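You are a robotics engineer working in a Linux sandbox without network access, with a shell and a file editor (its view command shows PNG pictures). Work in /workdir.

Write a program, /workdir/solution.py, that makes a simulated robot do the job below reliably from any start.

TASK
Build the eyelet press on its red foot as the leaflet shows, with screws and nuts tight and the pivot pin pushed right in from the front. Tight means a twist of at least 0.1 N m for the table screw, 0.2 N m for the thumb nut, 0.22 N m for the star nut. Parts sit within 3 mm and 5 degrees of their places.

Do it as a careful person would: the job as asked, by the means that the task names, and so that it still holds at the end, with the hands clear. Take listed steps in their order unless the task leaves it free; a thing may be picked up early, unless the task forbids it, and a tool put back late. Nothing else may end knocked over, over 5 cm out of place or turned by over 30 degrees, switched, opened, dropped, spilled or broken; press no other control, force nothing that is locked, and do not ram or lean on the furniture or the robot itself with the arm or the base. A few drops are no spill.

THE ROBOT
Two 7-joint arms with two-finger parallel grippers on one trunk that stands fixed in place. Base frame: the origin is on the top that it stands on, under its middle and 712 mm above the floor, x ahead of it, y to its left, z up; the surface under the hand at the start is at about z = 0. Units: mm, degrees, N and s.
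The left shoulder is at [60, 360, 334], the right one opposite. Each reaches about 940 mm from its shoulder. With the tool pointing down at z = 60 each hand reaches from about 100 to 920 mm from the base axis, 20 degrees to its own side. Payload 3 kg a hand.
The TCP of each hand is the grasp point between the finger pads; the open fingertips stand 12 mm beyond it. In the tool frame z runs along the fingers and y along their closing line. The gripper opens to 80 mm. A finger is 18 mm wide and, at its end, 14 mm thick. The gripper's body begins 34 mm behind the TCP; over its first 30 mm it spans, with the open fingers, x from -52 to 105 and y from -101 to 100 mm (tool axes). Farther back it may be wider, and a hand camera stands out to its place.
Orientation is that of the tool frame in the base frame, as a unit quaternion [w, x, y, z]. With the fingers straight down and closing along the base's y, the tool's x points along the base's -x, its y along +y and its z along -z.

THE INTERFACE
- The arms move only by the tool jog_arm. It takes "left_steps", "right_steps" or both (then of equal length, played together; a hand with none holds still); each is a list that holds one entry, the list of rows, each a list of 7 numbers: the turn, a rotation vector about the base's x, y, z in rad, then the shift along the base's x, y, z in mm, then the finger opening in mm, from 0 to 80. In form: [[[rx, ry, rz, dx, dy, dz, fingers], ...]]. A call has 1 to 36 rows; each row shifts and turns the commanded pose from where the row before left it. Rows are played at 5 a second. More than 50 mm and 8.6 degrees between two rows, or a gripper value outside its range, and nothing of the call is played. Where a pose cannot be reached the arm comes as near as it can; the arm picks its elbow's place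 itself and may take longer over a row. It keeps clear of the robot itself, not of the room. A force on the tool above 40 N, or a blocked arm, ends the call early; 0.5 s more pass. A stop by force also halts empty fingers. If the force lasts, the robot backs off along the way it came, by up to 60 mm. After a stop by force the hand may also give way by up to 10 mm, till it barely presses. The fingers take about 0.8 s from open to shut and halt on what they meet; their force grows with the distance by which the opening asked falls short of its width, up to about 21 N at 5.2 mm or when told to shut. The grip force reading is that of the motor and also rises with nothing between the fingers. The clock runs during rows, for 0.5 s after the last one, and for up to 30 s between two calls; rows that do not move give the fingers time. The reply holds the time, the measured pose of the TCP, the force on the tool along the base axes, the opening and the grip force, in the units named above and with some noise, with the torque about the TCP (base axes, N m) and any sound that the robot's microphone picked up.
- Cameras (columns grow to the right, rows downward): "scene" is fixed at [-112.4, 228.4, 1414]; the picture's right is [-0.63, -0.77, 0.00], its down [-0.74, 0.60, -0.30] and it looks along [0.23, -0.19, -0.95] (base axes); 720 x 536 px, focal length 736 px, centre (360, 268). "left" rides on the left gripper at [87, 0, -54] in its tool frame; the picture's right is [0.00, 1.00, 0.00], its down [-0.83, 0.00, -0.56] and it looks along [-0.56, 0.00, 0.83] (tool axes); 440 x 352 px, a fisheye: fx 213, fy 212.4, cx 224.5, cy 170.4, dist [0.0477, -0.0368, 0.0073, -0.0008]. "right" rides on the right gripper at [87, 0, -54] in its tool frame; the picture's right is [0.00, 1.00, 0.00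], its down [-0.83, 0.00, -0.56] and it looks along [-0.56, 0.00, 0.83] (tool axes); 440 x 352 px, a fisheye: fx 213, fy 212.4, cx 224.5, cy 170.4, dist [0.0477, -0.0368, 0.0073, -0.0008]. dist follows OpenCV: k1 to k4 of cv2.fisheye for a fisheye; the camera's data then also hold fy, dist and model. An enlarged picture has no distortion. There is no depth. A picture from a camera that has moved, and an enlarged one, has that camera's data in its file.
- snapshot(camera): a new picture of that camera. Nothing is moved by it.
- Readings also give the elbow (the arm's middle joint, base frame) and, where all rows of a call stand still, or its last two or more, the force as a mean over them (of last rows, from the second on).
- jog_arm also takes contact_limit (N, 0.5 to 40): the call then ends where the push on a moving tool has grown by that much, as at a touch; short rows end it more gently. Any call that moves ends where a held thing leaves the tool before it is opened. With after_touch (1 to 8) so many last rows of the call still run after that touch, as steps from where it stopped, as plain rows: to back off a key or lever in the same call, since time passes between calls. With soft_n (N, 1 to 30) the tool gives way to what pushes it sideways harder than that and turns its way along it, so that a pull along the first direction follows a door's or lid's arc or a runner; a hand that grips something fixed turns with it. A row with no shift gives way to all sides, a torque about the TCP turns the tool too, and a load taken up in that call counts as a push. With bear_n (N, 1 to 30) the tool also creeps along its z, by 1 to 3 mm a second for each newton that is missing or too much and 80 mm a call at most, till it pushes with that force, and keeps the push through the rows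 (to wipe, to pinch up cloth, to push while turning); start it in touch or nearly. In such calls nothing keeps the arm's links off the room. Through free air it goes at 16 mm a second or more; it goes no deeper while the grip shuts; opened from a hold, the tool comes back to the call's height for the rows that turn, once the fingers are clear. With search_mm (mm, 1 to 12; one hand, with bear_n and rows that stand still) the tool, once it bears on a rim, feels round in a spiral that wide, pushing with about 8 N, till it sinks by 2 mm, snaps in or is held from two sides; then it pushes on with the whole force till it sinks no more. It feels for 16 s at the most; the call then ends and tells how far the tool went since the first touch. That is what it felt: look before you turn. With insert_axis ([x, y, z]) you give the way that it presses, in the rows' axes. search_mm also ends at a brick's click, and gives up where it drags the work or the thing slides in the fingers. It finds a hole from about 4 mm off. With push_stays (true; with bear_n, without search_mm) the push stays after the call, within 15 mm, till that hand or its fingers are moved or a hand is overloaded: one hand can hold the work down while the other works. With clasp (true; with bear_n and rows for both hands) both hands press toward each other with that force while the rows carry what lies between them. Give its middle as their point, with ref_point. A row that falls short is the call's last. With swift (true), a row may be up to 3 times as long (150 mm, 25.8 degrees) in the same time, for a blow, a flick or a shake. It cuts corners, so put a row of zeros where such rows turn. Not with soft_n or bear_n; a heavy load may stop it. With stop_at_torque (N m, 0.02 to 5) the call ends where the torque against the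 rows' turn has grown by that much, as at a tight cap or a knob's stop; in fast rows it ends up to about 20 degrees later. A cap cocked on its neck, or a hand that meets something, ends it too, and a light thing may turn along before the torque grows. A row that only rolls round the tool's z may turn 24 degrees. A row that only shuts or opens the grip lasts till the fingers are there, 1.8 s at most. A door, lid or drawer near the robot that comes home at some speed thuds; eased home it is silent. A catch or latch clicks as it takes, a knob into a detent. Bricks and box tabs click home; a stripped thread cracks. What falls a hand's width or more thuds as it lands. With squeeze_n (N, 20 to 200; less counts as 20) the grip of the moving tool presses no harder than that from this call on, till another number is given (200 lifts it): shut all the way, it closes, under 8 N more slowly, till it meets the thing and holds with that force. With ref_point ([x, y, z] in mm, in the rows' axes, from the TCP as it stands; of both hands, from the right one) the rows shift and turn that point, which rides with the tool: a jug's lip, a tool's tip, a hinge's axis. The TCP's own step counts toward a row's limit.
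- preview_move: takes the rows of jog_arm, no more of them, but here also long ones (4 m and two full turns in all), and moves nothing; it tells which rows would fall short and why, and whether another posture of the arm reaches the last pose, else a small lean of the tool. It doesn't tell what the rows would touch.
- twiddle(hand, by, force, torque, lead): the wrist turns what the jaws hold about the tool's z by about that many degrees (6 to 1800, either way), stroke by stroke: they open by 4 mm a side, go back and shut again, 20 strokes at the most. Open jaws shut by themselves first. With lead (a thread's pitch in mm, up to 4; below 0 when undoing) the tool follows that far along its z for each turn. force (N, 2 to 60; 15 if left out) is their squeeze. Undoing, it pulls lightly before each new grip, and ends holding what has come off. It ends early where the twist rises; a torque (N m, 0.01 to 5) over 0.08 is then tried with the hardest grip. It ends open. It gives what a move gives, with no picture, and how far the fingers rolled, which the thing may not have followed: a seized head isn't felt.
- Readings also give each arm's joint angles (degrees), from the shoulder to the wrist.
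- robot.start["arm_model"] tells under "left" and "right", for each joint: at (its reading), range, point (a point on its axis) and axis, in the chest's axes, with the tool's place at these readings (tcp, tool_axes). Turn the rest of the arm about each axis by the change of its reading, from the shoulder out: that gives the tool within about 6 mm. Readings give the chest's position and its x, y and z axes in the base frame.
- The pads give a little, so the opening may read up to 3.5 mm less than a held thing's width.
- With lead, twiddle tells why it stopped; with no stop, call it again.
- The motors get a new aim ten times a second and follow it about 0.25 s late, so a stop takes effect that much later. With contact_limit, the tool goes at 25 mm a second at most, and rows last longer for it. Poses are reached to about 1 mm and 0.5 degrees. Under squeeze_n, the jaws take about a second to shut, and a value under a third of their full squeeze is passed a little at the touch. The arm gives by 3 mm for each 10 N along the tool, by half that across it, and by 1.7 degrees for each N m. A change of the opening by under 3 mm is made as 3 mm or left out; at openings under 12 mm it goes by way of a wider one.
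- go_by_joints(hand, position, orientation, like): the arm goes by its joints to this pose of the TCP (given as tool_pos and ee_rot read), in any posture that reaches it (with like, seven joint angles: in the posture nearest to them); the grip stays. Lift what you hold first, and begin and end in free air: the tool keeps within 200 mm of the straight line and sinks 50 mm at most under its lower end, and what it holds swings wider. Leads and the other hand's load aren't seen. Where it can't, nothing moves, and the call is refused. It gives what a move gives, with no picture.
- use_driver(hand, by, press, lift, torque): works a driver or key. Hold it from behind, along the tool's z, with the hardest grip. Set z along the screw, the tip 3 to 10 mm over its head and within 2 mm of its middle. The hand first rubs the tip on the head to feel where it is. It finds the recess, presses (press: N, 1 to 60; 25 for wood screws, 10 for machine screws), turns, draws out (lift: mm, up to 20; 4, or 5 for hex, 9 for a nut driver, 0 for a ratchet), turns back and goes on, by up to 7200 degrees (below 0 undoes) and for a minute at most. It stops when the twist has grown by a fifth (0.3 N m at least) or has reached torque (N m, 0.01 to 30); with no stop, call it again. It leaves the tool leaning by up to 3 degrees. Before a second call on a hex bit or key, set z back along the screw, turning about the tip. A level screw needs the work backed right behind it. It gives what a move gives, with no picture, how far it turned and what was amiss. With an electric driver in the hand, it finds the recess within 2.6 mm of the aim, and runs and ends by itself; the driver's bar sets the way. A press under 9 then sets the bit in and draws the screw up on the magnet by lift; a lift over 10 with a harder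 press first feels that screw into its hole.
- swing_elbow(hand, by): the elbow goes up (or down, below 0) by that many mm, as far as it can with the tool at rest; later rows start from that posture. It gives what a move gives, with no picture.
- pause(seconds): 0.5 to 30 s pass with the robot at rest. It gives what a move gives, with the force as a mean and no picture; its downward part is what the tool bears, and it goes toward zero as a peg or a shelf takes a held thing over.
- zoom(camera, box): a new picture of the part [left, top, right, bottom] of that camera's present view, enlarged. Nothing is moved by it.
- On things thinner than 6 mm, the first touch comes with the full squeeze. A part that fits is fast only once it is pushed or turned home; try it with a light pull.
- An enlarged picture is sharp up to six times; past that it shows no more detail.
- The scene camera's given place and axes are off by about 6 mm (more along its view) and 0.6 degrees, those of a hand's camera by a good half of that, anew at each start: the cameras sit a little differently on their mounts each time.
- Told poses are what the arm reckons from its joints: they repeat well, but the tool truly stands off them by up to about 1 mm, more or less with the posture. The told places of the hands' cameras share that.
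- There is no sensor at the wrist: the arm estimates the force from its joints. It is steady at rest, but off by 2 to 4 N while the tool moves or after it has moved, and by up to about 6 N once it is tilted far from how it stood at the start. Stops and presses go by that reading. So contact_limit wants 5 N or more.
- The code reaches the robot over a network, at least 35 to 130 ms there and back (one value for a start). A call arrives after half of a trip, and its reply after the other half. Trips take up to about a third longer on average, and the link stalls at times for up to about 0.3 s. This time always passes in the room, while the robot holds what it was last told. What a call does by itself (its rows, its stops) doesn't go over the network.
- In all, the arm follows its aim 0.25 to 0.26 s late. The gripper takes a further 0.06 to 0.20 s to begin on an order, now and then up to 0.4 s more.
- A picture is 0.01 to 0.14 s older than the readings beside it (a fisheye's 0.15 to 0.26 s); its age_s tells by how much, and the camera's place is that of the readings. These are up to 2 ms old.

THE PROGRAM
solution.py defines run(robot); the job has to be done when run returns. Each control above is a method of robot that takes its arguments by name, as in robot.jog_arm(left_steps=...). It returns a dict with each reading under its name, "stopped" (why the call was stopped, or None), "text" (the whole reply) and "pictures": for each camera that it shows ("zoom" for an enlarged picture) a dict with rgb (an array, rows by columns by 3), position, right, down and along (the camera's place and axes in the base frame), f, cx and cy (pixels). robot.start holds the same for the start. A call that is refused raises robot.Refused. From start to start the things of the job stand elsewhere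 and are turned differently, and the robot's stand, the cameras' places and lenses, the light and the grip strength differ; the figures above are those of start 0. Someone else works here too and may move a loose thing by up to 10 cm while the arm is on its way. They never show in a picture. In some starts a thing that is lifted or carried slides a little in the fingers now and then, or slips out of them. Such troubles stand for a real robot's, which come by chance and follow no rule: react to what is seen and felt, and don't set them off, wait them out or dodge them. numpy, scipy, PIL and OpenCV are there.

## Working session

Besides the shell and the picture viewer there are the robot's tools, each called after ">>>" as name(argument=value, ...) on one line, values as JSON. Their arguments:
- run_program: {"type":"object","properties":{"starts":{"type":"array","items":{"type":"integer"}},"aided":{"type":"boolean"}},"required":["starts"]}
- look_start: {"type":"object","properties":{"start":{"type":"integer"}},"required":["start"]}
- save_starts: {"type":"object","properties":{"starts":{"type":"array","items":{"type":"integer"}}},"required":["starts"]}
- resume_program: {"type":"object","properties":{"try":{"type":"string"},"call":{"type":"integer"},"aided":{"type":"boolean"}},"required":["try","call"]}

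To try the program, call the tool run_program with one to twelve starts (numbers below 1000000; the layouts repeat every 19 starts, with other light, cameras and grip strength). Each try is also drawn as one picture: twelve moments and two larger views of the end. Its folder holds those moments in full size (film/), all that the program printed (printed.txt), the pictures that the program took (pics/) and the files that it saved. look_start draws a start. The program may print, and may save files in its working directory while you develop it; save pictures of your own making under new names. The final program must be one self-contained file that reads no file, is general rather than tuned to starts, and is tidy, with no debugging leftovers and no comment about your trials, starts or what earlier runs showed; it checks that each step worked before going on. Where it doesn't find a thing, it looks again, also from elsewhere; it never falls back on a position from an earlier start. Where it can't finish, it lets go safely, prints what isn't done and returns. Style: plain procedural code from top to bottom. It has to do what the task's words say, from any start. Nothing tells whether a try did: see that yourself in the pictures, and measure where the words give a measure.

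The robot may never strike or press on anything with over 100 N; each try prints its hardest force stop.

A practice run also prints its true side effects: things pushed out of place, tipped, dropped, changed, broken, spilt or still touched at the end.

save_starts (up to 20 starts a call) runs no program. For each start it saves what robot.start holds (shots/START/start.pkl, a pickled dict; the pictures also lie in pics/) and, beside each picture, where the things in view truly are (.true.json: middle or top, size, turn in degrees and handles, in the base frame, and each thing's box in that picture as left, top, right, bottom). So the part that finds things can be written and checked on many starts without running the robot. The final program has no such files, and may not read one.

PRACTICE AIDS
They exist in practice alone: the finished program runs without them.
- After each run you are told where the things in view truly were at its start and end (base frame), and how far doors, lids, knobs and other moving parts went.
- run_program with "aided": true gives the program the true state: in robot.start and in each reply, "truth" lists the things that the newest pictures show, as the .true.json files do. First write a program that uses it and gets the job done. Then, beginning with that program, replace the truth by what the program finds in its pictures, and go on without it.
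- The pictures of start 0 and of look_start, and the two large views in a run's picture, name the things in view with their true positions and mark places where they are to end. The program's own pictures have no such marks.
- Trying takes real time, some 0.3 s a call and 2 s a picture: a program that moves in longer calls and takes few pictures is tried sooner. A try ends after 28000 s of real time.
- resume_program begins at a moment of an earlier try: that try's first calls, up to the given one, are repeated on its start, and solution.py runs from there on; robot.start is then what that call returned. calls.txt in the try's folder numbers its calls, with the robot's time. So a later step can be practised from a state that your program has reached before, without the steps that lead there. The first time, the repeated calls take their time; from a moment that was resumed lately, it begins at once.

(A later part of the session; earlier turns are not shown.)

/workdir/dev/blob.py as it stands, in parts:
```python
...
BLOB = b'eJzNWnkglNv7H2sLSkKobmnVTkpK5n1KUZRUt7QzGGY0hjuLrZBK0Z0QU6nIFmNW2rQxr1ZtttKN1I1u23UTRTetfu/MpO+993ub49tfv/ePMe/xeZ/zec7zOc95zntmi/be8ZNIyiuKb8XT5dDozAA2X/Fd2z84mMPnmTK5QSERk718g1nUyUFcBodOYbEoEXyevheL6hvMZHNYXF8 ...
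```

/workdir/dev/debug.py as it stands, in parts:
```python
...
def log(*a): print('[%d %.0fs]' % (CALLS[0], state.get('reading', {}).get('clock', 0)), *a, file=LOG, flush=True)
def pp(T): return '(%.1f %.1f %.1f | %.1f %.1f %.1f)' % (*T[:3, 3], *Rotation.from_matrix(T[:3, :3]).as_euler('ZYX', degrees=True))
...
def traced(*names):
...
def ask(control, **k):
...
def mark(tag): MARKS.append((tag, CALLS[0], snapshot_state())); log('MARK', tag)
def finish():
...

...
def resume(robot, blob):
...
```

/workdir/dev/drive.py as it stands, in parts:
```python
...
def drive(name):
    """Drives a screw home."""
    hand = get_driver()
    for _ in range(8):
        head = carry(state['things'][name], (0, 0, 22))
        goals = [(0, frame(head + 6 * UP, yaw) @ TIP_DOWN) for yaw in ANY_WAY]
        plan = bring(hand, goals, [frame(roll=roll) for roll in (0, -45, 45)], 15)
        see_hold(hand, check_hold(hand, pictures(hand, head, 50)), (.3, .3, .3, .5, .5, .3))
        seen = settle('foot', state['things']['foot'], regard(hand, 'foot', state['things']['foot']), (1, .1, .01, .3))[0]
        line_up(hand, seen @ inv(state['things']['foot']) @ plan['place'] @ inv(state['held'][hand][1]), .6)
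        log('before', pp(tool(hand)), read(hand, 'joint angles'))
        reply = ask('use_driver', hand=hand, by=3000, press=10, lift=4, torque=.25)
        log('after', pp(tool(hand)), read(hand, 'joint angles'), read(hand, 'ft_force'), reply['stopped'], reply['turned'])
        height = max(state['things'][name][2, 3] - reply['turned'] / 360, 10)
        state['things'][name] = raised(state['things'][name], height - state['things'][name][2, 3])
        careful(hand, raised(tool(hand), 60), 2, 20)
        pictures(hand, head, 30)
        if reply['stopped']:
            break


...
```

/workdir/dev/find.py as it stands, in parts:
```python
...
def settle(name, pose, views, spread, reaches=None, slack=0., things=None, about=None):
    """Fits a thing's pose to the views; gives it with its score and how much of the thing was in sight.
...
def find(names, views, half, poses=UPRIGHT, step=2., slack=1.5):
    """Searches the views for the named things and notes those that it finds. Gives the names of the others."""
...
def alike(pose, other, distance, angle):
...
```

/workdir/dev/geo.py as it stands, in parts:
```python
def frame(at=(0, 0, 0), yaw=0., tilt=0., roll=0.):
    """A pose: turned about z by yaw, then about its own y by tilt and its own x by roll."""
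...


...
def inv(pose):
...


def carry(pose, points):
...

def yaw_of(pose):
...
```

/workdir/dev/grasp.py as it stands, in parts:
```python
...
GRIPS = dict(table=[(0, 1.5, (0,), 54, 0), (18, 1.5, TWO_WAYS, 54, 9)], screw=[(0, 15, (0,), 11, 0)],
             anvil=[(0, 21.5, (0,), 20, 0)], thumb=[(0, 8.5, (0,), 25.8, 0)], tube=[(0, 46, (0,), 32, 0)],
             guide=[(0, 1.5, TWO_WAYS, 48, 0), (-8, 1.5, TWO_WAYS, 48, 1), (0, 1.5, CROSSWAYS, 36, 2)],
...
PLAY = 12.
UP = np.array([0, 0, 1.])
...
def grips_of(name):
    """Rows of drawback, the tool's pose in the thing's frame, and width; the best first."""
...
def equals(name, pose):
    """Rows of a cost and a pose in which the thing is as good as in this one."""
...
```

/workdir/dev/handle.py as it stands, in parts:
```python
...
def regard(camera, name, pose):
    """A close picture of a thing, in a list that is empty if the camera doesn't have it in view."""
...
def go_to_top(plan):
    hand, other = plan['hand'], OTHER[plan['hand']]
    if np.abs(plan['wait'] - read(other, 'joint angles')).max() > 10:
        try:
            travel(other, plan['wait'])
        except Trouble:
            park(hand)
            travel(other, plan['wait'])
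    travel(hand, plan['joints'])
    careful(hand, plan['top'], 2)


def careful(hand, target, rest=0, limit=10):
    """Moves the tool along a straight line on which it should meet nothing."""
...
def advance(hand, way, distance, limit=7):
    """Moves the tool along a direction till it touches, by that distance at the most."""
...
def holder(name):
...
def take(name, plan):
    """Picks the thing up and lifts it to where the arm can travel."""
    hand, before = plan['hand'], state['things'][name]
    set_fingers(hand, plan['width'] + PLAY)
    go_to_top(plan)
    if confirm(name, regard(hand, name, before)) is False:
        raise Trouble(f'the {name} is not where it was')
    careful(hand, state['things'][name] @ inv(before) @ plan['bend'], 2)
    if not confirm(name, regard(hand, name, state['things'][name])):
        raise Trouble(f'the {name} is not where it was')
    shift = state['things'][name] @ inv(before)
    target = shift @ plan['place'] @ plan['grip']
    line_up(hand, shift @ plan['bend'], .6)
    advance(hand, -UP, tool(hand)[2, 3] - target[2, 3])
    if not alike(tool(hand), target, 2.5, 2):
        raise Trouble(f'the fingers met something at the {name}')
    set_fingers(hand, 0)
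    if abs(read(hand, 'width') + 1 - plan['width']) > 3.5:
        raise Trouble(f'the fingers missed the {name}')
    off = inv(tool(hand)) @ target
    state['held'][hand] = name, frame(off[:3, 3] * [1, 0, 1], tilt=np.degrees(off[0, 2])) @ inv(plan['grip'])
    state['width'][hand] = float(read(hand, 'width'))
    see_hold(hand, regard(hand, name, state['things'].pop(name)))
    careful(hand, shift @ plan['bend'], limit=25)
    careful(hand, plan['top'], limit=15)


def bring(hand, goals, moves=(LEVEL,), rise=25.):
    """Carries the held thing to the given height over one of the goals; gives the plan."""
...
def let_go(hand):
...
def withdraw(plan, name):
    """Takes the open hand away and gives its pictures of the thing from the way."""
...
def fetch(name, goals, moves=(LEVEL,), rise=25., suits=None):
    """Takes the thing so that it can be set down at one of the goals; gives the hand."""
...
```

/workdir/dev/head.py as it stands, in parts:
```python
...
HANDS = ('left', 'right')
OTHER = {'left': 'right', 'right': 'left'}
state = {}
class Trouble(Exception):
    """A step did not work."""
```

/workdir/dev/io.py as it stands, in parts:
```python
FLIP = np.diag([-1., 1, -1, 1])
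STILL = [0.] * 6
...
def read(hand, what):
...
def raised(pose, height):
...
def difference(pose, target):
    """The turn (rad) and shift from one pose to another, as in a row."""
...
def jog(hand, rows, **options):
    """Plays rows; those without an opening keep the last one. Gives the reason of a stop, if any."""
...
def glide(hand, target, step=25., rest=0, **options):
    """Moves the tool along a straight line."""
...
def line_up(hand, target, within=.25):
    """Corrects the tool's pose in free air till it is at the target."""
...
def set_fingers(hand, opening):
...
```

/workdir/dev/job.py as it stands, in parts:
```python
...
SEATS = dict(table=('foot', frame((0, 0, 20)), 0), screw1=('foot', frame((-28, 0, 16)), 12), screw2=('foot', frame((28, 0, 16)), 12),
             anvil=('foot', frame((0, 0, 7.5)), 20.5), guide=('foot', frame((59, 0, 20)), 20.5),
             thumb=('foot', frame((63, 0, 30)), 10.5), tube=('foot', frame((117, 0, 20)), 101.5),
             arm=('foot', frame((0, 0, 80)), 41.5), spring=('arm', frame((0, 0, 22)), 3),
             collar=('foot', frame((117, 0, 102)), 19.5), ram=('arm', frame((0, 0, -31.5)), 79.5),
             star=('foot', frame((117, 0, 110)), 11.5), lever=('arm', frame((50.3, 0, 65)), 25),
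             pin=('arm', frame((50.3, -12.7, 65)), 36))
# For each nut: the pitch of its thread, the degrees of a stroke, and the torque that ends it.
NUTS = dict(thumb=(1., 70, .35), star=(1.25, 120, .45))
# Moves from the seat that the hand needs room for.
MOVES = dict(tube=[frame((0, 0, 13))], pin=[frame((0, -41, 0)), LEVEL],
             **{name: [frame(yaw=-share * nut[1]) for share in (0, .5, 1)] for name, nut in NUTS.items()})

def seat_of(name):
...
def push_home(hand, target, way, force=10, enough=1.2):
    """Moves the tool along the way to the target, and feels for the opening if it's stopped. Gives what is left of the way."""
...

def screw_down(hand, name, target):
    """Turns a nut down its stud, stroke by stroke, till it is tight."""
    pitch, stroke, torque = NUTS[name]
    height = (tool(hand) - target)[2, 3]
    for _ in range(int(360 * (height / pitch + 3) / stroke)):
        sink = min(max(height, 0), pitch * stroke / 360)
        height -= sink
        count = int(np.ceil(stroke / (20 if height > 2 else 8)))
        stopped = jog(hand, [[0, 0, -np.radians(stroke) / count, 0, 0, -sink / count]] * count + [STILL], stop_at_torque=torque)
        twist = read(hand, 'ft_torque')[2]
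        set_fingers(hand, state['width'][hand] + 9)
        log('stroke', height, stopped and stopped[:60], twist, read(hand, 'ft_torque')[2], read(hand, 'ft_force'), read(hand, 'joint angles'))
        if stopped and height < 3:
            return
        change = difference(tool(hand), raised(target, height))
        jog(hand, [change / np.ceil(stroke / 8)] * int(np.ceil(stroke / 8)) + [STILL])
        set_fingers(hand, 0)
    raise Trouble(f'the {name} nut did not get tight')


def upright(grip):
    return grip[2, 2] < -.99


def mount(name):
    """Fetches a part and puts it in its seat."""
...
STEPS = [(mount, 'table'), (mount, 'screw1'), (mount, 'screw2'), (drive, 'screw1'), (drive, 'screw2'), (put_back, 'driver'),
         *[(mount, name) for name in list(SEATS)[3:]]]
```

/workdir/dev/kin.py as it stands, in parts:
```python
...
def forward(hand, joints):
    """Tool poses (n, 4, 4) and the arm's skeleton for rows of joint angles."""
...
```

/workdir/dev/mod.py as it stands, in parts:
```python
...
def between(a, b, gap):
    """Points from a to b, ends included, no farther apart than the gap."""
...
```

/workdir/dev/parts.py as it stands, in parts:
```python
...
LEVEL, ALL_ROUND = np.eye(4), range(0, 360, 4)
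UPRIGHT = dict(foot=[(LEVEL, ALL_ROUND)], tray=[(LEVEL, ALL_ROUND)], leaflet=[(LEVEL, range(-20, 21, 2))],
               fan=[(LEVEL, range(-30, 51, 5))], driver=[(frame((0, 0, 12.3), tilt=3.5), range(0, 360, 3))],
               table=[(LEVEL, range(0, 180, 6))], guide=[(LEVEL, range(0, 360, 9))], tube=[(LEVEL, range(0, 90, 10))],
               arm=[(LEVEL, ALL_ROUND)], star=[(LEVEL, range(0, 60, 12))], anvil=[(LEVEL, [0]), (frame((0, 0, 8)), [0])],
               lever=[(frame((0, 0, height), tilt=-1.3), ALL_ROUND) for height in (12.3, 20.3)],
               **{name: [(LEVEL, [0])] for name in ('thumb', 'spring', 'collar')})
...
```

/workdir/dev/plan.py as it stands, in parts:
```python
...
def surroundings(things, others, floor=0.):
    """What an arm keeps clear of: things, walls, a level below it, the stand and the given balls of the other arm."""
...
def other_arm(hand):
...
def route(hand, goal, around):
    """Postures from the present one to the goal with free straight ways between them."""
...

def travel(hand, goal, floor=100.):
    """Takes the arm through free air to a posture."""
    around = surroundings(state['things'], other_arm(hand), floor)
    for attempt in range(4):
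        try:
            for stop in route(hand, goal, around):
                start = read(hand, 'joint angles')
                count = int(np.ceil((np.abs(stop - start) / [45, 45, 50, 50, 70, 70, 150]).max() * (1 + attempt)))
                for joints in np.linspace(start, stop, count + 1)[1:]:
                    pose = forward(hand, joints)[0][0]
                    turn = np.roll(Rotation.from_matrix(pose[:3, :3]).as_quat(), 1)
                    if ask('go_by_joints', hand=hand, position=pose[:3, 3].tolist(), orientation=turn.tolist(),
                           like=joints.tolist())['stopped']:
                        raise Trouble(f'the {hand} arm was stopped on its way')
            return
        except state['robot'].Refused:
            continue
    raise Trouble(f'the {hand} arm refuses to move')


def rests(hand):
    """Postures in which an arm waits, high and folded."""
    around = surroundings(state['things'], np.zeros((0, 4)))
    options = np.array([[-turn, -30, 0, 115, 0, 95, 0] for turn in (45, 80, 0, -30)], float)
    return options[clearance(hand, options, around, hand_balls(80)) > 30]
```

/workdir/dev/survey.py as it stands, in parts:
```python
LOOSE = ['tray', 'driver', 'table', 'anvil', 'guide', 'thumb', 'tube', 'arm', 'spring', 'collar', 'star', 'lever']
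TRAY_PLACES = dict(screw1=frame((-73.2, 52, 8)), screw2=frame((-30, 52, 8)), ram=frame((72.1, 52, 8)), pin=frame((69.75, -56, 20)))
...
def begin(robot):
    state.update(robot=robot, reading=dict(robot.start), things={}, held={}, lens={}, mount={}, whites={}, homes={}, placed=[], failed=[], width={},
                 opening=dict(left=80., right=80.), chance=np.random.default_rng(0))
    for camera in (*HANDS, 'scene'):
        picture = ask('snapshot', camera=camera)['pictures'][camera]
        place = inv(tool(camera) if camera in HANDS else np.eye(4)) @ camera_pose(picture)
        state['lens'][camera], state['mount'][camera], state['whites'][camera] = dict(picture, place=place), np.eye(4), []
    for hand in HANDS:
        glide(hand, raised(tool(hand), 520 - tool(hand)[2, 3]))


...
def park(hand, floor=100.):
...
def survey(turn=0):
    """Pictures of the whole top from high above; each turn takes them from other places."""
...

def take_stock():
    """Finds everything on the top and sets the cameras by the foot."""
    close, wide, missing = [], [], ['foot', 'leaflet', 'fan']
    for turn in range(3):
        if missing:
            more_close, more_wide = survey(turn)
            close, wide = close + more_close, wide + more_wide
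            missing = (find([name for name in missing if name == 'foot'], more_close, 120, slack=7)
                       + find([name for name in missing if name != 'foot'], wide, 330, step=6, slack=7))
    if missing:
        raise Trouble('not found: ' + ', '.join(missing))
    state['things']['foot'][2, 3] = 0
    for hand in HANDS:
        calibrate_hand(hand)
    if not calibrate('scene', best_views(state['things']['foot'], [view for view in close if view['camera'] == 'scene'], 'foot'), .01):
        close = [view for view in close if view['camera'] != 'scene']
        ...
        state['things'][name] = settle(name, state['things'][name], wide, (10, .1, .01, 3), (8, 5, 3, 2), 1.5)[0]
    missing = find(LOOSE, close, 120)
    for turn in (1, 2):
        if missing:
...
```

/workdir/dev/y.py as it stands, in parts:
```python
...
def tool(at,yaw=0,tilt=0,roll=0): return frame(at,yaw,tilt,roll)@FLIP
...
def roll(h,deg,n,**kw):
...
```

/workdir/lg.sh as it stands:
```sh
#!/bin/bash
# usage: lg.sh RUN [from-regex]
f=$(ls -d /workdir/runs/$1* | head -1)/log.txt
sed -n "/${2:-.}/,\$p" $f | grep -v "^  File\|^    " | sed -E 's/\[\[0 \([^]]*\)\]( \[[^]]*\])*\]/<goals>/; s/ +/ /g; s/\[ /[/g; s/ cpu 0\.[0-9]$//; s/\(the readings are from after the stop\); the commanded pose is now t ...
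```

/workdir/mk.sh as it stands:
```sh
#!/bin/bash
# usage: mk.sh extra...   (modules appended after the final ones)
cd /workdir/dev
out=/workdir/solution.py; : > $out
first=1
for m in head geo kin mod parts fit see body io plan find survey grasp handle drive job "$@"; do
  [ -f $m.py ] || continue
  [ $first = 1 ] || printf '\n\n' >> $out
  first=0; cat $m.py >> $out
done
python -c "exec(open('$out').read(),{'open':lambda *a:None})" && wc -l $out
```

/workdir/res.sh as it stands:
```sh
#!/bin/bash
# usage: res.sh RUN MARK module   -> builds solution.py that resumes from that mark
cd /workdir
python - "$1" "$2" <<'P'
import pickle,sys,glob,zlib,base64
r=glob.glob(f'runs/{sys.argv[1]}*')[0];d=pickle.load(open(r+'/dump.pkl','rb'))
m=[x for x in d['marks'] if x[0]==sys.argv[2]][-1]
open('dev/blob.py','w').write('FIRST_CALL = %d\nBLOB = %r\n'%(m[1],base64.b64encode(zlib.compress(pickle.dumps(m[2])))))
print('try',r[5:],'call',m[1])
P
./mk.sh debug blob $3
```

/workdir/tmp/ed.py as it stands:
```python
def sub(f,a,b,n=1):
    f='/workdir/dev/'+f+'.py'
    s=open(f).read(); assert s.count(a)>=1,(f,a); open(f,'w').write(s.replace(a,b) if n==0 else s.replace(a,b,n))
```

```bash
cd /workdir; python - <<'E'
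exec(open('tmp/ed.py').read())
s=open('dev/plan.py').read()
a=s.index("def travel(");b=s.index("def rests(")
s=s[:a]+'''def go_by_joints(hand, start, end, halvings=2):
    """One straight stretch between postures. If it is refused, its halves are tried, and at last rows along it."""
    poses = forward(hand, between(start, end, 2))[0]
    try:
        stopped = ask('go_by_joints', hand=hand, position=poses[-1][:3, 3].tolist(), like=end.tolist(),
                      orientation=np.roll(Rotation.from_matrix(poses[-1][:3, :3]).as_quat(), 1).tolist())['stopped']
    except state['robot'].Refused:
        log('   refused', hand, start, end, 'other', read(OTHER[hand], 'joint angles'), pp(poses[-1]))
        if halvings:
            go_by_joints(hand, start, (start + end) / 2, halvings - 1)
            return go_by_joints(hand, (start + end) / 2, end, halvings - 1)
        stopped = any(glide(hand, pose, 5, contact_limit=15) for pose in poses[::-4][::-1])
    if stopped or not alike(tool(hand), poses[-1], 15, 6):
        raise Trouble(f'the {hand} arm was stopped on its way')


def travel(hand, goal, floor=100.):
    """Takes the arm through free air to a posture."""
    for stop in route(hand, goal, surroundings(state['things'], other_arm(hand), floor)):
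        start = read(hand, 'joint angles')
        if np.abs(stop - start).max() > 1:
            postures = np.linspace(start, stop, 1 + int(np.ceil((np.abs(stop - start) / [45, 45, 50, 50, 70, 70, 150]).max())))
            for a, b in zip(postures, postures[1:]):
                go_by_joints(hand, a, b)


'''+s[b:]
open('dev/plan.py','w').write(s)
sub('grasp',"thumb=[(0, 8.5, (0,), 25.8, 0)]","thumb=[(0, 6.5, (0,), 25.8, 0)]")
sub('job',"# For each nut: the pitch of its thread, the degrees of a stroke, and the torque that ends it.\nNUTS = dict(thumb=(1., 70, .35), star=(1.25, 120, .45))",
"# For each nut: the pitch of its thread, the degrees of a stroke, and how far the fingers keep above their first grip at the end.\nNUTS = dict(thumb=(1., 70, 4.5), star=(1.25, 120, 2.))")
sub('job',"[frame(yaw=-share * nut[1]) for","[frame((0, 0, nut[2]), -share * nut[1]) for")
s=open('dev/job.py').read()
a=s.index("def screw_down(");b=s.index("def upright(")
s=s[:a]+'''def screw_down(hand, name, target):
    """Turns a nut down its stud, stroke by stroke, till it is tight."""
    pitch, stroke, lowest = NUTS[name]
    height, tight = (tool(hand) - target)[2, 3], 0
    for k in range(int(360 * (height / pitch + 3) / stroke)):
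        height -= pitch * stroke / 360
        count = int(np.ceil(stroke / (20 if height > 2 else 8)))
        start = tool(hand)
        stopped = jog(hand, [[0, 0, -np.radians(stroke) / count, 0, 0, 0]] * count + [STILL] * 2, stop_at_torque=.4)
        twist, force, turned = read(hand, 'ft_torque')[2], read(hand, 'ft_force'), np.degrees(difference(start, tool(hand))[2])
        width = read(hand, 'width')
        set_fingers(hand, state['width'][hand] + 9)
        log('stroke', k, '%.1f' % height, bool(stopped), '%.0f' % turned, 'twist %.2f' % (twist - read(hand, 'ft_torque')[2]), width, force - read(hand, 'ft_force'), read(hand, 'joint angles').round())
        tight = tight + 1 if stopped else 0
        if tight == 2:
            return
        change = difference(tool(hand), raised(target, max(height, lowest)))
        jog(hand, [change / np.ceil(stroke / 8)] * int(np.ceil(stroke / 8)) + [STILL])
        if k % 10 == 3:
            log('NUT', pp(inv(seat_of(name)) @ settle(name, raised(target @ state['held'][hand][1], height), regard(hand, name, raised(seat_of(name), height)), (.3, 3, .01, 1))[0]))
        set_fingers(hand, 0)
    raise Trouble(f'the {name} nut did not get tight')


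'''+s[b:]
open('dev/job.py','w').write(s)
s=open('dev/drive.py').read()
s=s.replace("""        line_up(hand, seen @ inv(state['things']['foot']) @ plan['place'] @ inv(state['held'][hand][1]), .6)
""","""        tip = carry(state['held'][hand][1], (101, 0, 0))
        aim = carry(seen @ inv(state['things']['foot']), head + 6 * UP)
        line_up(hand, frame(aim, yaw_of(tool(hand) @ FLIP)) @ FLIP @ frame(-tip), .6)
""").replace("for _ in range(8):","for _ in range(12):").replace("torque=.25","torque=.35").replace("""        if reply['stopped']:
            break
""","""        if 'twist' in (reply['stopped'] or ''):
            return
    raise Trouble(f'{name} did not get tight')
""")
open('dev/drive.py','w').write(s)
E
./res.sh 025 "mount guide" t2
```

```text
try 025_start0 call 438
1684 /workdir/solution.py
```

>>> resume_program(try="025_start0", call=438)

```text
start 0: the program ran to its end; ended at 1210 s after 193 calls; force stops 0; side effects: none; picture: runs/026_start0/film.png
truly, at the start (base frame, mm): press table middle [210.0, 265.0, 4.0], turned 10.0 degrees; eyelet anvil middle [362.0, -200.0, 17.0], turned 131.0 degrees; edge guide middle [218.0, 109.0, 9.0], turned 87.0 degrees; spacer tube middle [340.0, 147.0, 30.0], turned 178.0 degrees; press arm middle [91.0, 177.0, 39.0], turned 126.0 degrees; clamp collar middle [397.0, 121.0, 4.0], turned -113.0 degrees; return spring middle [450.0, 143.0, 13.0], turned 111.0 degrees; press ram middle [413.0, -403.0, 52.0], turned -84.0 degrees; press lever middle [306.0, -518.0, 11.0], turned 23.0 degrees; pivot pin middle [317.0, -410.0, 20.0], turned -84.0 degrees; table screw middle [399.0, -258.0, 19.0], turned -84.0 degrees; table screw middle [403.0, -301.0, 19.0], turned -84.0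 degrees; thumb nut middle [187.0, -267.0, 8.0], turned -87.0 degrees; star nut middle [186.0, -352.0, 8.0], turned -65.0 degrees; desk fan plug middle [685.0, 130.0, 160.0], turned -90.0 degrees; desk fan vanes middle [414.0, 344.0, 265.0], turned to 0.0 degrees (shut 0.0, open 180.0)
truly, at the end (base frame, mm): press table middle [334.0, -35.0, 24.0], turned 90.0 degrees; eyelet anvil middle [334.0, -36.0, 25.0], turned 146.0 degrees; edge guide middle [333.0, -94.0, 29.0], turned -89.0 degrees; spacer tube middle [393.0, 166.0, 30.0], turned 172.0 degrees; press arm middle [91.0, 177.0, 39.0], turned 126.0 degrees; clamp collar middle [397.0, 121.0, 4.0], turned -113.0 degrees; return spring middle [450.0, 143.0, 13.0], turned 111.0 degrees; press ram middle [413.0, -403.0, 52.0], turned -84.0 degrees; press lever middle [306.0, -518.0, 11.0], turned 23.0 degrees; pivot pin middle [317.0, -409.0, 20.0], turned -84.0 degrees; table screw middle [334.0, -7.0, 26.0], turned -119.0 degrees; table screw middle [334.0, -63.0, 21.0], turned -73.0 degrees; thumb nut middle [334.0, -98.0, 38.0], turned 173.0 degrees; star nut middle [186.0, -352.0, 8.0], turned -65.0 degrees; desk fan speed dial middle [386.0, 339.0, 47.0], turned to 0.0 degrees (shut 0.0, open 120.0); desk fan middle [455.0, 351.0, 200.0], turned -80.0 degrees
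truly, parts that move: desk fan vanes turns from 0 (shut) to 180 (open) degrees: 0 at the start, 0 to 0 on the way, 0 at the end; desk fan speed dial turns from 0 (shut) to 120 (open) degrees: 0 at the start, 0 to 0 on the way, 0 at the end
FAILED 13, in g
    try: r = f(*a, **k)
             ~^^^^^^^^^
  File "solution.py", line 1294, in take
    raise Trouble(f'the {name} is not where it was')
<run_path>.Trouble: the tube is not where it was
```

```bash
cd /workdir; W=260 ./lg.sh 026 | awk '!/stroke/ || ($4%6==0) || $4>46'
```

```text
[438 842s] plan_move thumb <dict> <24> [(0.0 0 4.5 | 0 0.0 0) (0.0 0 4.5 | -35.0 0 0.0) (0.0 0 4.5 | -70.0 0 0.0)] 20.50 <function upright at 0x7f3c0a558b80> -> <left tilt 0 cost 3 24 wait 30 at (187.5 -267.4 18.5 | -105.0 0 0) top [187. -267. 163.]> cpu 8.8
[442 860s] REFUSED go_by_joints it found no way there; nothing moved
[442 860s] refused left [67.9 26.8 1.2 109.3 12.2 37.8 -25.8] [79.59 27.28 -1.17 106.58 0.74 46.15 -27. ] other [28.7 -29.9 0.9 114.9 0.6 95.1 -0.2] (187.5 -267.4 163.5 | 75.0 0 -180.0)
[443 860s] REFUSED go_by_joints it found no way there; nothing moved
[443 860s] refused left [73.75 27.04 0.02 107.94 6.47 41.97 -26.4 ] [79.59 27.28 -1.17 106.58 0.74 46.15 -27. ] other [28.7 -29.9 0.9 114.9 0.6 95.2 -0.2] (187.5 -267.4 163.5 | 75.0 0 -180.0)
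[444 862s] REFUSED go_by_joints it found no way there; nothing moved
[444 862s] refused left [76.67 27.16 -0.58 107.26 3.61 44.06 -26.7 ] [79.59 27.28 -1.17 106.58 0.74 46.15 -27. ] other [28.6 -29.9 0.9 114.9 0.6 95.2 -0.2] (187.5 -267.4 163.5 | 75.0 0 -180.0)
[447 864s] fit thumb [0] d [-0.51 0.51 -0.01] [-0. 0. -0.02] score 0.68 sight 1.00
[449 870s] fit thumb [1] d [0.12 0.53 -0.02] [-0. -0. -0.02] score 0.56 sight 1.00
[458 883s] fit thumb [2] hold d [-0.26 -0.06 -0. ] [0. -0.05 0. ] score 0.48 sight 0.57
[460 890s] take thumb <left tilt 0 cost 3 24 wait 30 at (187.5 -267.4 18.5 | -105.0 0 0) top [187. -267. 163.]> -> None
[460 890s] MARK held thumb
[465 897s] fit thumb [3] hold d [0.08 -0.08 3.5 ] [0.01 0.06 0. ] score 0.44 sight 0.55
[465 897s] fit thumb [3] hold d [0.02 -0. 0. ] [0. 0. 0.] score 0.02 sight 0.52
[465 897s] SLID thumb (0.1 -0.1 3.5 | 0 0.1 0)
[466 901s] bring left <24> [(0.0 0 4.5 | 0 0.0 0) (0.0 0 4.5 | -35.0 0 0.0) (0.0 0 4.5 | -70.0 0 0.0)] 20.50 -> <left tilt -0 cost 22 0 wait 30 at (334.0 -98.2 49.0 | 135.4 -0.1 0) top [334. -98. 154.]>
[469 903s] fit thumb [5] hold d [0.26 0.1 0. ] [-0.01 0.74 -0. ] score 0.59 sight 0.55
[469 903s] fit thumb [4, 5] hold d [0. 0.17 -0. ] [-0.02 0.01 -0. ] score 0.48 sight 1.10
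[470 903s] fit foot [4, 5, 6] d [0.45 -0.2 -0. ] [0. 0. -0.1] score 0.53 sight 0.80
[476 910s] aim left thumb (0 0 0.0 | -135.0 0 0.0) [-0. -0. -1.] -> (334.3 -98.3 52.5 | -44.7 0.1 -180.0)
[477 912s] > jog_arm stopped in row 5 (left hand): the force on the tool changed by as much as was asked; the commanded pose now lies on the row's line, as far along as the tool got
[477 912s] nut at 6.88006806544297
[479 916s] stroke 0 6.7 False -70 twist 0.02 24.2 [-4.2 -0.1 0.7] [0. 47. 56. 125. -61. 44. -196.]
[493 942s] fit thumb [7] d [0.09 0.07 -1.58] [-0. 0. -0.] score 0.56 sight 1.00
[493 942s] NUT (0.1 0.4 4.5 | -135.1 0 0)
[504 962s] stroke 6 5.5 False -70 twist 0.03 24.2 [-7.2 -5.5 0.1] [2. 46. 55. 125. -60. 43. -196.]
[519 992s] > jog_arm stopped in row 3 (left hand): the torque grew by the amount asked; the commanded pose is now the measured one
[528 1010s] stroke 12 4.4 False -70 twist 0.00 24.5 [-0.6 -0.4 0.1] [2. 45. 54. 125. -60. 42. -197.]
[534 1021s] fit thumb [8] d [0.07 0.05 -1.25] [0. 0. -0.] score 0.51 sight 1.00
[534 1021s] NUT (0.2 0.4 2.9 | -135.1 0 0)
[553 1057s] stroke 18 3.2 False -70 twist 0.06 24.2 [-3.2 -2.7 -0.2] [2. 46. 54. 125. -60. 42. -197.]
[575 1099s] fit thumb [9] d [0.06 0.05 -1.3 ] [-0. 0. 0.] score 0.50 sight 1.00
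[575 1099s] NUT (0.2 0.4 0.9 | -135.1 0 0)
[578 1105s] stroke 24 2.0 False -70 twist -0.01 24.2 [-9.2 -2.5 0. ] [2. 45. 54. 125. -59. 42. -197.]
[581 1111s] > jog_arm stopped in row 6 (left hand): the torque grew by the amount asked; the commanded pose is now the measured one
[602 1158s] stroke 30 0.9 False -70 twist 0.03 24.2 [-0.3 0. 0.1] [3. 45. 54. 125. -59. 42. -197.]
[609 1172s] > jog_arm stopped in row 3 (left hand): the held thing left the tool; the commanded pose is now the measured one
[613 1179s] > jog_arm stopped in row 4 (left hand): the held thing left the tool; the commanded pose is now the measured one
[619 1188s] fit thumb [10] d [0.46 -0.03 -0.61] [0.3 0.34 -0.01] score 0.55 sight 0.90
[619 1188s] fit foot [10] d [0.6 -0.37 0.09] [-0. 0. -0.11] score 0.52 sight 0.16
[619 1188s] CHECK thumb (0.3 -0.2 -0.7 | 0.1 -0.5 0) 0.55 0.90 base 0.52
[619 1188s] fit thumb [11] d [0.35 -0.01 -0.4 ] [0.41 0.16 0.01] score 0.65 sight 1.00
[619 1188s] fit foot [11] d [0.28 -0.08 0.01] [-0. 0. -0.1] score 0.55 sight 0.13
[619 1188s] CHECK thumb (-0.1 -0.2 -0.4 | 0.1 -0.4 -0.2) 0.65 1.00 base 0.55
[619 1188s] MARK mount thumb
[619 1188s] plan_move tube <dict> <goals> [(0.0 0 13.0 | 0 0.0 0)] 94.50 None -> <right tilt 15 cost 1 10 wait -45 at (338.8 148.3 60.2 | 177.7 15.0 0) top [339. 148. 205.]> cpu 3.4
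[626 1204s] fit tube [12] d [-0.24 -1.18 -0. ] [-0. 0. 0.84] score 0.80 sight 1.00
[628 1209s] fit tube [13] d [-1.18 -1.48 0.01] [0. -0. -0.16] score 0.00 sight 1.00
[628 1209s] take tube <right tilt 15 cost 1 10 wait -45 at (338.8 148.3 60.2 | 177.7 15.0 0) top [339. 148. 205.]> RAISED Trouble('the tube is not where it was')
[628 1209s] Traceback (most recent call last):
<run_path>.Trouble: the tube is not where it was

[628 1209s] MARK end
[628 1209s] real 838 cpu 16
```

```bash
cd /workdir; W=260 ./lg.sh 026 | grep "stroke" | cut -c1-75 | awk '$4>5' | pr -2 -t -w 160; grep -A3 "held thing left" runs/026_start0/log.txt | cut -c1-300
```

```text
[504 962s] stroke 6 5.5 False -70 twist 0.03 24.2 [-7.2 -5.5 0.1] [2. 46. 5	[561 1072s] stroke 20 2.8 False -70 twist -0.01 24.5 [-5.4 -1.3 0. ] [2. 46
[508 970s] stroke 7 5.3 False -70 twist 0.02 24.7 [-6.9 -5. 0. ] [2. 46. 55	[565 1080s] stroke 21 2.6 False -70 twist -0.01 24.2 [-5.5 -2.9 0. ] [2. 45
[512 979s] stroke 8 5.1 False -70 twist 0.01 24.7 [-6.2 -5.2 -0.1] [2. 45.	[569 1089s] stroke 22 2.4 False -70 twist 0.02 24.7 [-6.3 -5.3 0. ] [2. 45.
[516 987s] stroke 9 4.9 False -70 twist -0.01 24.2 [-10. -4.5 -0.1] [2. 46.	[573 1096s] stroke 23 2.2 False -70 twist 0.00 24.2 [-8.5 -3.1 -0.1] [2. 45
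[520 994s] stroke 10 4.7 True -31 twist 0.03 24.5 [-1.7 -0.3 0.1] [6. 41. 4	[578 1105s] stroke 24 2.0 False -70 twist -0.01 24.2 [-9.2 -2.5 0. ] [2. 45
[524 1002s] stroke 11 4.5 False -70 twist -0.06 24.5 [0.3 -0.3 0.2] [2. 45.	[582 1112s] stroke 25 1.8 True -41 twist 0.02 24.2 [-0.5 0. 0.1] [6. 42. 50
[528 1010s] stroke 12 4.4 False -70 twist 0.00 24.5 [-0.6 -0.4 0.1] [2. 45.	[586 1121s] stroke 26 1.6 False -70 twist 0.02 24.5 [0.9 0.6 0.4] [3. 45. 5
[532 1019s] stroke 13 4.2 False -70 twist -0.03 25.0 [-0.3 0. -1. ] [2. 45.	[590 1130s] stroke 27 1.4 False -70 twist 0.01 24.7 [2.2 3.4 0.1] [2. 45. 5
[537 1026s] stroke 14 4.0 False -70 twist -0.03 24.5 [-0.6 0.2 0. ] [2. 45.	[594 1140s] stroke 28 1.2 False -70 twist 0.03 24.2 [1.7 3.6 0. ] [3. 45. 5
[541 1033s] stroke 15 3.8 False -70 twist 0.00 24.5 [-2.2 -2.5 -0.1] [2. 45	[598 1150s] stroke 29 1.0 False -70 twist -0.04 24.2 [-0.4 0.9 -0.4] [3. 45
[545 1042s] stroke 16 3.6 False -70 twist 0.00 25.0 [-2.6 2.8 0.7] [2. 46.	[602 1158s] stroke 30 0.9 False -70 twist 0.03 24.2 [-0.3 0. 0.1] [3. 45. 5
[549 1049s] stroke 17 3.4 False -70 twist -0.03 24.5 [-2.1 -1.7 0.2] [2. 46	[606 1166s] stroke 31 0.7 False -70 twist -0.03 24.7 [-0.2 0.2 0.1] [3. 45.
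[553 1057s] stroke 18 3.2 False -70 twist 0.06 24.2 [-3.2 -2.7 -0.2] [2. 46	[610 1174s] stroke 32 0.5 True -22 twist 0.00 0 [0.2 0. 0.8] [8. 40. 48. 12
[557 1064s] stroke 19 3.0 False -70 twist -0.03 24.7 [-2.8 3.1 0.6] [2. 46.	[614 1181s] stroke 33 0.3 True -22 twist 0.00 0 [0. 0. 0.] [8. 40. 48. 126.
[609 1172s]   > jog_arm stopped in row 3 (left hand): the held thing left the tool; the commanded pose is now the measured one
[610 1174s] stroke 32 0.5 True -22 twist 0.00 0.0 [0.2 0.  0.8] [   8.   40.   48.  126.  -52.   37. -153.]
[613 1179s]   > jog_arm stopped in row 4 (left hand): the held thing left the tool; the commanded pose is now the measured one
[614 1181s] stroke 33 0.3 True -22 twist 0.00 0.0 [0. 0. 0.] [   8.   40.   48.  126.  -52.   37. -153.]
[619 1188s]    fit thumb [10]  d [ 0.46 -0.03 -0.61] [ 0.3   0.34 -0.01] score 0.55 sight 0.90
[619 1188s]    fit foot [10]  d [ 0.6  -0.37  0.09] [-0.    0.   -0.11] score 0.52 sight 0.16
```

```bash
cd /workdir; python - <<'E'
exec(open('tmp/ed.py').read())
s=open('dev/job.py').read()
a=s.index("def screw_down(");b=s.index("STEPS =")
s=s[:a]+'''def turn_nut(hand, degrees, step):
    """One stroke; gives the twist that the nut bore at its end, and leaves the fingers open."""
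    count, start = int(np.ceil(degrees / step)), tool(hand)
    stopped = jog(hand, [[0, 0, -np.radians(degrees) / count, 0, 0, 0]] * count + [STILL] * 2, stop_at_torque=.45)
    log('  turned', '%.0f' % np.degrees(difference(start, tool(hand))[2]), bool(stopped), read(hand, 'ft_torque')[2], read(hand, 'width'))
    if stopped:
        jog(hand, [[0, 0, -np.radians(.4), 0, 0, 0]] * 3 + [STILL] * 3)
    twist, force, width = read(hand, 'ft_torque')[2], read(hand, 'ft_force'), read(hand, 'width')
    set_fingers(hand, state['width'][hand] + 9)
    log('  twist %.2f' % (twist - read(hand, 'ft_torque')[2]), '%.0f' % np.degrees(difference(start, tool(hand))[2]), width, force - read(hand, 'ft_force'), read(hand, 'joint angles').round())
    return twist - read(hand, 'ft_torque')[2], np.degrees(-difference(start, tool(hand))[2])


def screw_down(hand, name, seat):
    """Turns a nut down its stud, stroke by stroke, till it is tight."""
    pitch, stroke, lowest = NUTS[name]
    height = (tool(hand) @ state['held'][hand][1] - seat)[2, 3]
    grip = seat @ grips_of(name)[0][1]
    grip = frame(grip[:3, 3], yaw_of(tool(hand) @ FLIP)) @ FLIP
    for k in range(int(360 * (height / pitch + 3) / stroke)):
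        twist, turned = turn_nut(hand, stroke, 20 if height > 2 else 5)
        height -= pitch * turned / 360
        log('stroke', k, '%.1f' % height)
        if twist > .28:
            return
        change = difference(tool(hand), raised(grip, max(height, lowest)))
        jog(hand, [change / np.ceil(stroke / 8)] * int(np.ceil(stroke / 8)) + [STILL] * 2)
        if k % 6 == 0:
            seen, score, _ = settle(name, raised(seat, height), regard(hand, name, raised(seat, height)), (.3, 2, .01, 1))
            height = (seen - seat)[2, 3] if score > .3 else height
            log('NUT', pp(inv(seat) @ seen))
        set_fingers(hand, 0)
    raise Trouble(f'the {name} nut did not get tight')


def upright(grip):
    return grip[2, 2] < -.99


def mount(name):
    """Fetches a part and puts it in its seat."""
    entry, moves = SEATS[name][2], MOVES.get(name, [LEVEL])
    way = seat_of(name)[:3, 1] if name == 'pin' else -UP
    rise, goals = 25 if name == 'pin' else max(25, entry + 6) - moves[0][2, 3], equals(name, seat_of(name))
    hand = holder(name) or fetch(name, goals, moves, rise, upright if name in NUTS else None)
    mark('held ' + name)
    plan = bring(hand, goals, moves, rise)
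    careful(hand, frame(-way * (entry + 5)) @ plan['place'] @ inv(state['held'][hand][1]), 2)
    target = aim(hand, name, inv(seat_of(name)) @ plan['place'], way)
    if name in NUTS:
        advance(hand, way, 16, 6)
        log('nut at', (tool(hand) - target)[2, 3])
        screw_down(hand, name, target @ state['held'][hand][1])
    elif name == 'tube':
        push_home(hand, raised(target, 16), way)
    elif push_home(hand, target, way) > 2.5:
        log('NOT HOME')
    let_go(hand)
    state['things'][name] = plan['place']
    state['placed'].append(name)
    views = withdraw(plan, name)
    for view in views:
        pose, score, sight = settle(name, plan['place'], [view], (1.5, 2, 2, 2))
        base = settle(SEATS[name][0], state['things'][SEATS[name][0]], [view], (1.5, .3, .01, .4))
        log('CHECK', name, pp(inv(base[0] @ inv(state['things'][SEATS[name][0]]) @ plan['place']) @ pose), '%.2f %.2f base %.2f' % (score, sight, base[1]))


def back_off(hand):
    """Takes the hand back into free air the way it came."""
    if hand in state['held'] and abs(read(hand, 'width') - state['width'][hand]) > 5:
        state['lost'].append(state['held'].pop(hand)[0])
    plan = state['plans'].pop(hand, None)
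    if plan:
        state['failed'].append((hand, plan['place'] @ plan['grip']))
        if tool(hand)[2, 3] < plan['bend'][2, 3]:
            glide(hand, raised(tool(hand), (plan['bend'] - tool(hand))[2, 3]), 5, contact_limit=20)
        glide(hand, frame((plan['top'] - tool(hand))[:3, 3]) @ tool(hand), 5, 2, contact_limit=20)


def recover():
    """After a step that went wrong: hands clear, and a new look at where things are."""
    for hand in HANDS:
        back_off(hand)
    if not state['held']:
        find_loose(survey()[0])


'''+s[b:]
open('dev/job.py','w').write(s)
s=open('dev/survey.py').read()
a=s.index("    missing = find(LOOSE, close, 120)")
s=s[:a]+'''    find_loose(close)
    state['homes'] = dict(state['things'])
'''
s=s.replace("def take_stock():",'''def find_loose(views):
    """Finds the things that are not yet built in; for those that the views don't show, it looks from elsewhere."""
    names = [name for name in LOOSE if name not in state['placed']]
    missing = find(names, views, 120)
    for turn in (1, 2):
        if missing:
            missing = find(missing, survey(turn)[0], 120)
    if missing:
        raise Trouble('not found: ' + ', '.join(missing))
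    for name in names:
        heights = np.array([resting[2, 3] for resting, _ in UPRIGHT[name]])
        state['things'][name][2, 3] = heights[np.abs(heights - state['things'][name][2, 3]).argmin()]
    state['things'].update({name: state['things']['tray'] @ place for name, place in TRAY_PLACES.items() if name not in state['placed']})


def take_stock():''').replace("failed=[], width={},","failed=[], width={}, lost=[], plans={},")
open('dev/survey.py','w').write(s)
sub('handle',"""    travel(hand, plan['joints'])
""","""    state['plans'].clear()
    travel(hand, plan['joints'])
    state['plans'][hand] = plan
""")
sub('handle',"""        raise Trouble(f'the fingers missed the {name}')""","""        set_fingers(hand, plan['width'] + PLAY)
        raise Trouble(f'the fingers missed the {name}')""")
sub('plan',"""    for stop in route(hand, goal,""","""    state['plans'].pop(hand, None)
    for stop in route(hand, goal,""")
sub('handle',"    state['plans'].clear()\n","")
E
cat > dev/t2.py <<'E'
traced('plan_move', 'take', 'bring', 'aim', 'push_home', 'set_down', 'make_room', 'hand_over')
def run(robot):
    try:
        if 'BLOB' in globals(): resume(robot, BLOB)
        else: begin(robot); take_stock(); mark('stock')
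        state.setdefault('step', 0); state.setdefault('lost', []); state.setdefault('plans', {})
        for action, name in STEPS[state['step']:]:
            for attempt in range(4):
                try: action(name); break
                except Trouble as e:
                    log('TROUBLE', action.__name__, name, e); print('T:', name, str(e)[-60:]); mark('trouble')
                    recover()
            else: raise Trouble('gave up')
            state['step'] += 1; mark(action.__name__ + ' ' + name)
        for hand in HANDS: park(hand)
        print('DONE')
    except Exception: log(traceback.format_exc()); print('FAILED', traceback.format_exc()[-100:])
    finish()
E
./mk.sh debug t2
```

```text
1726 /workdir/solution.py
```

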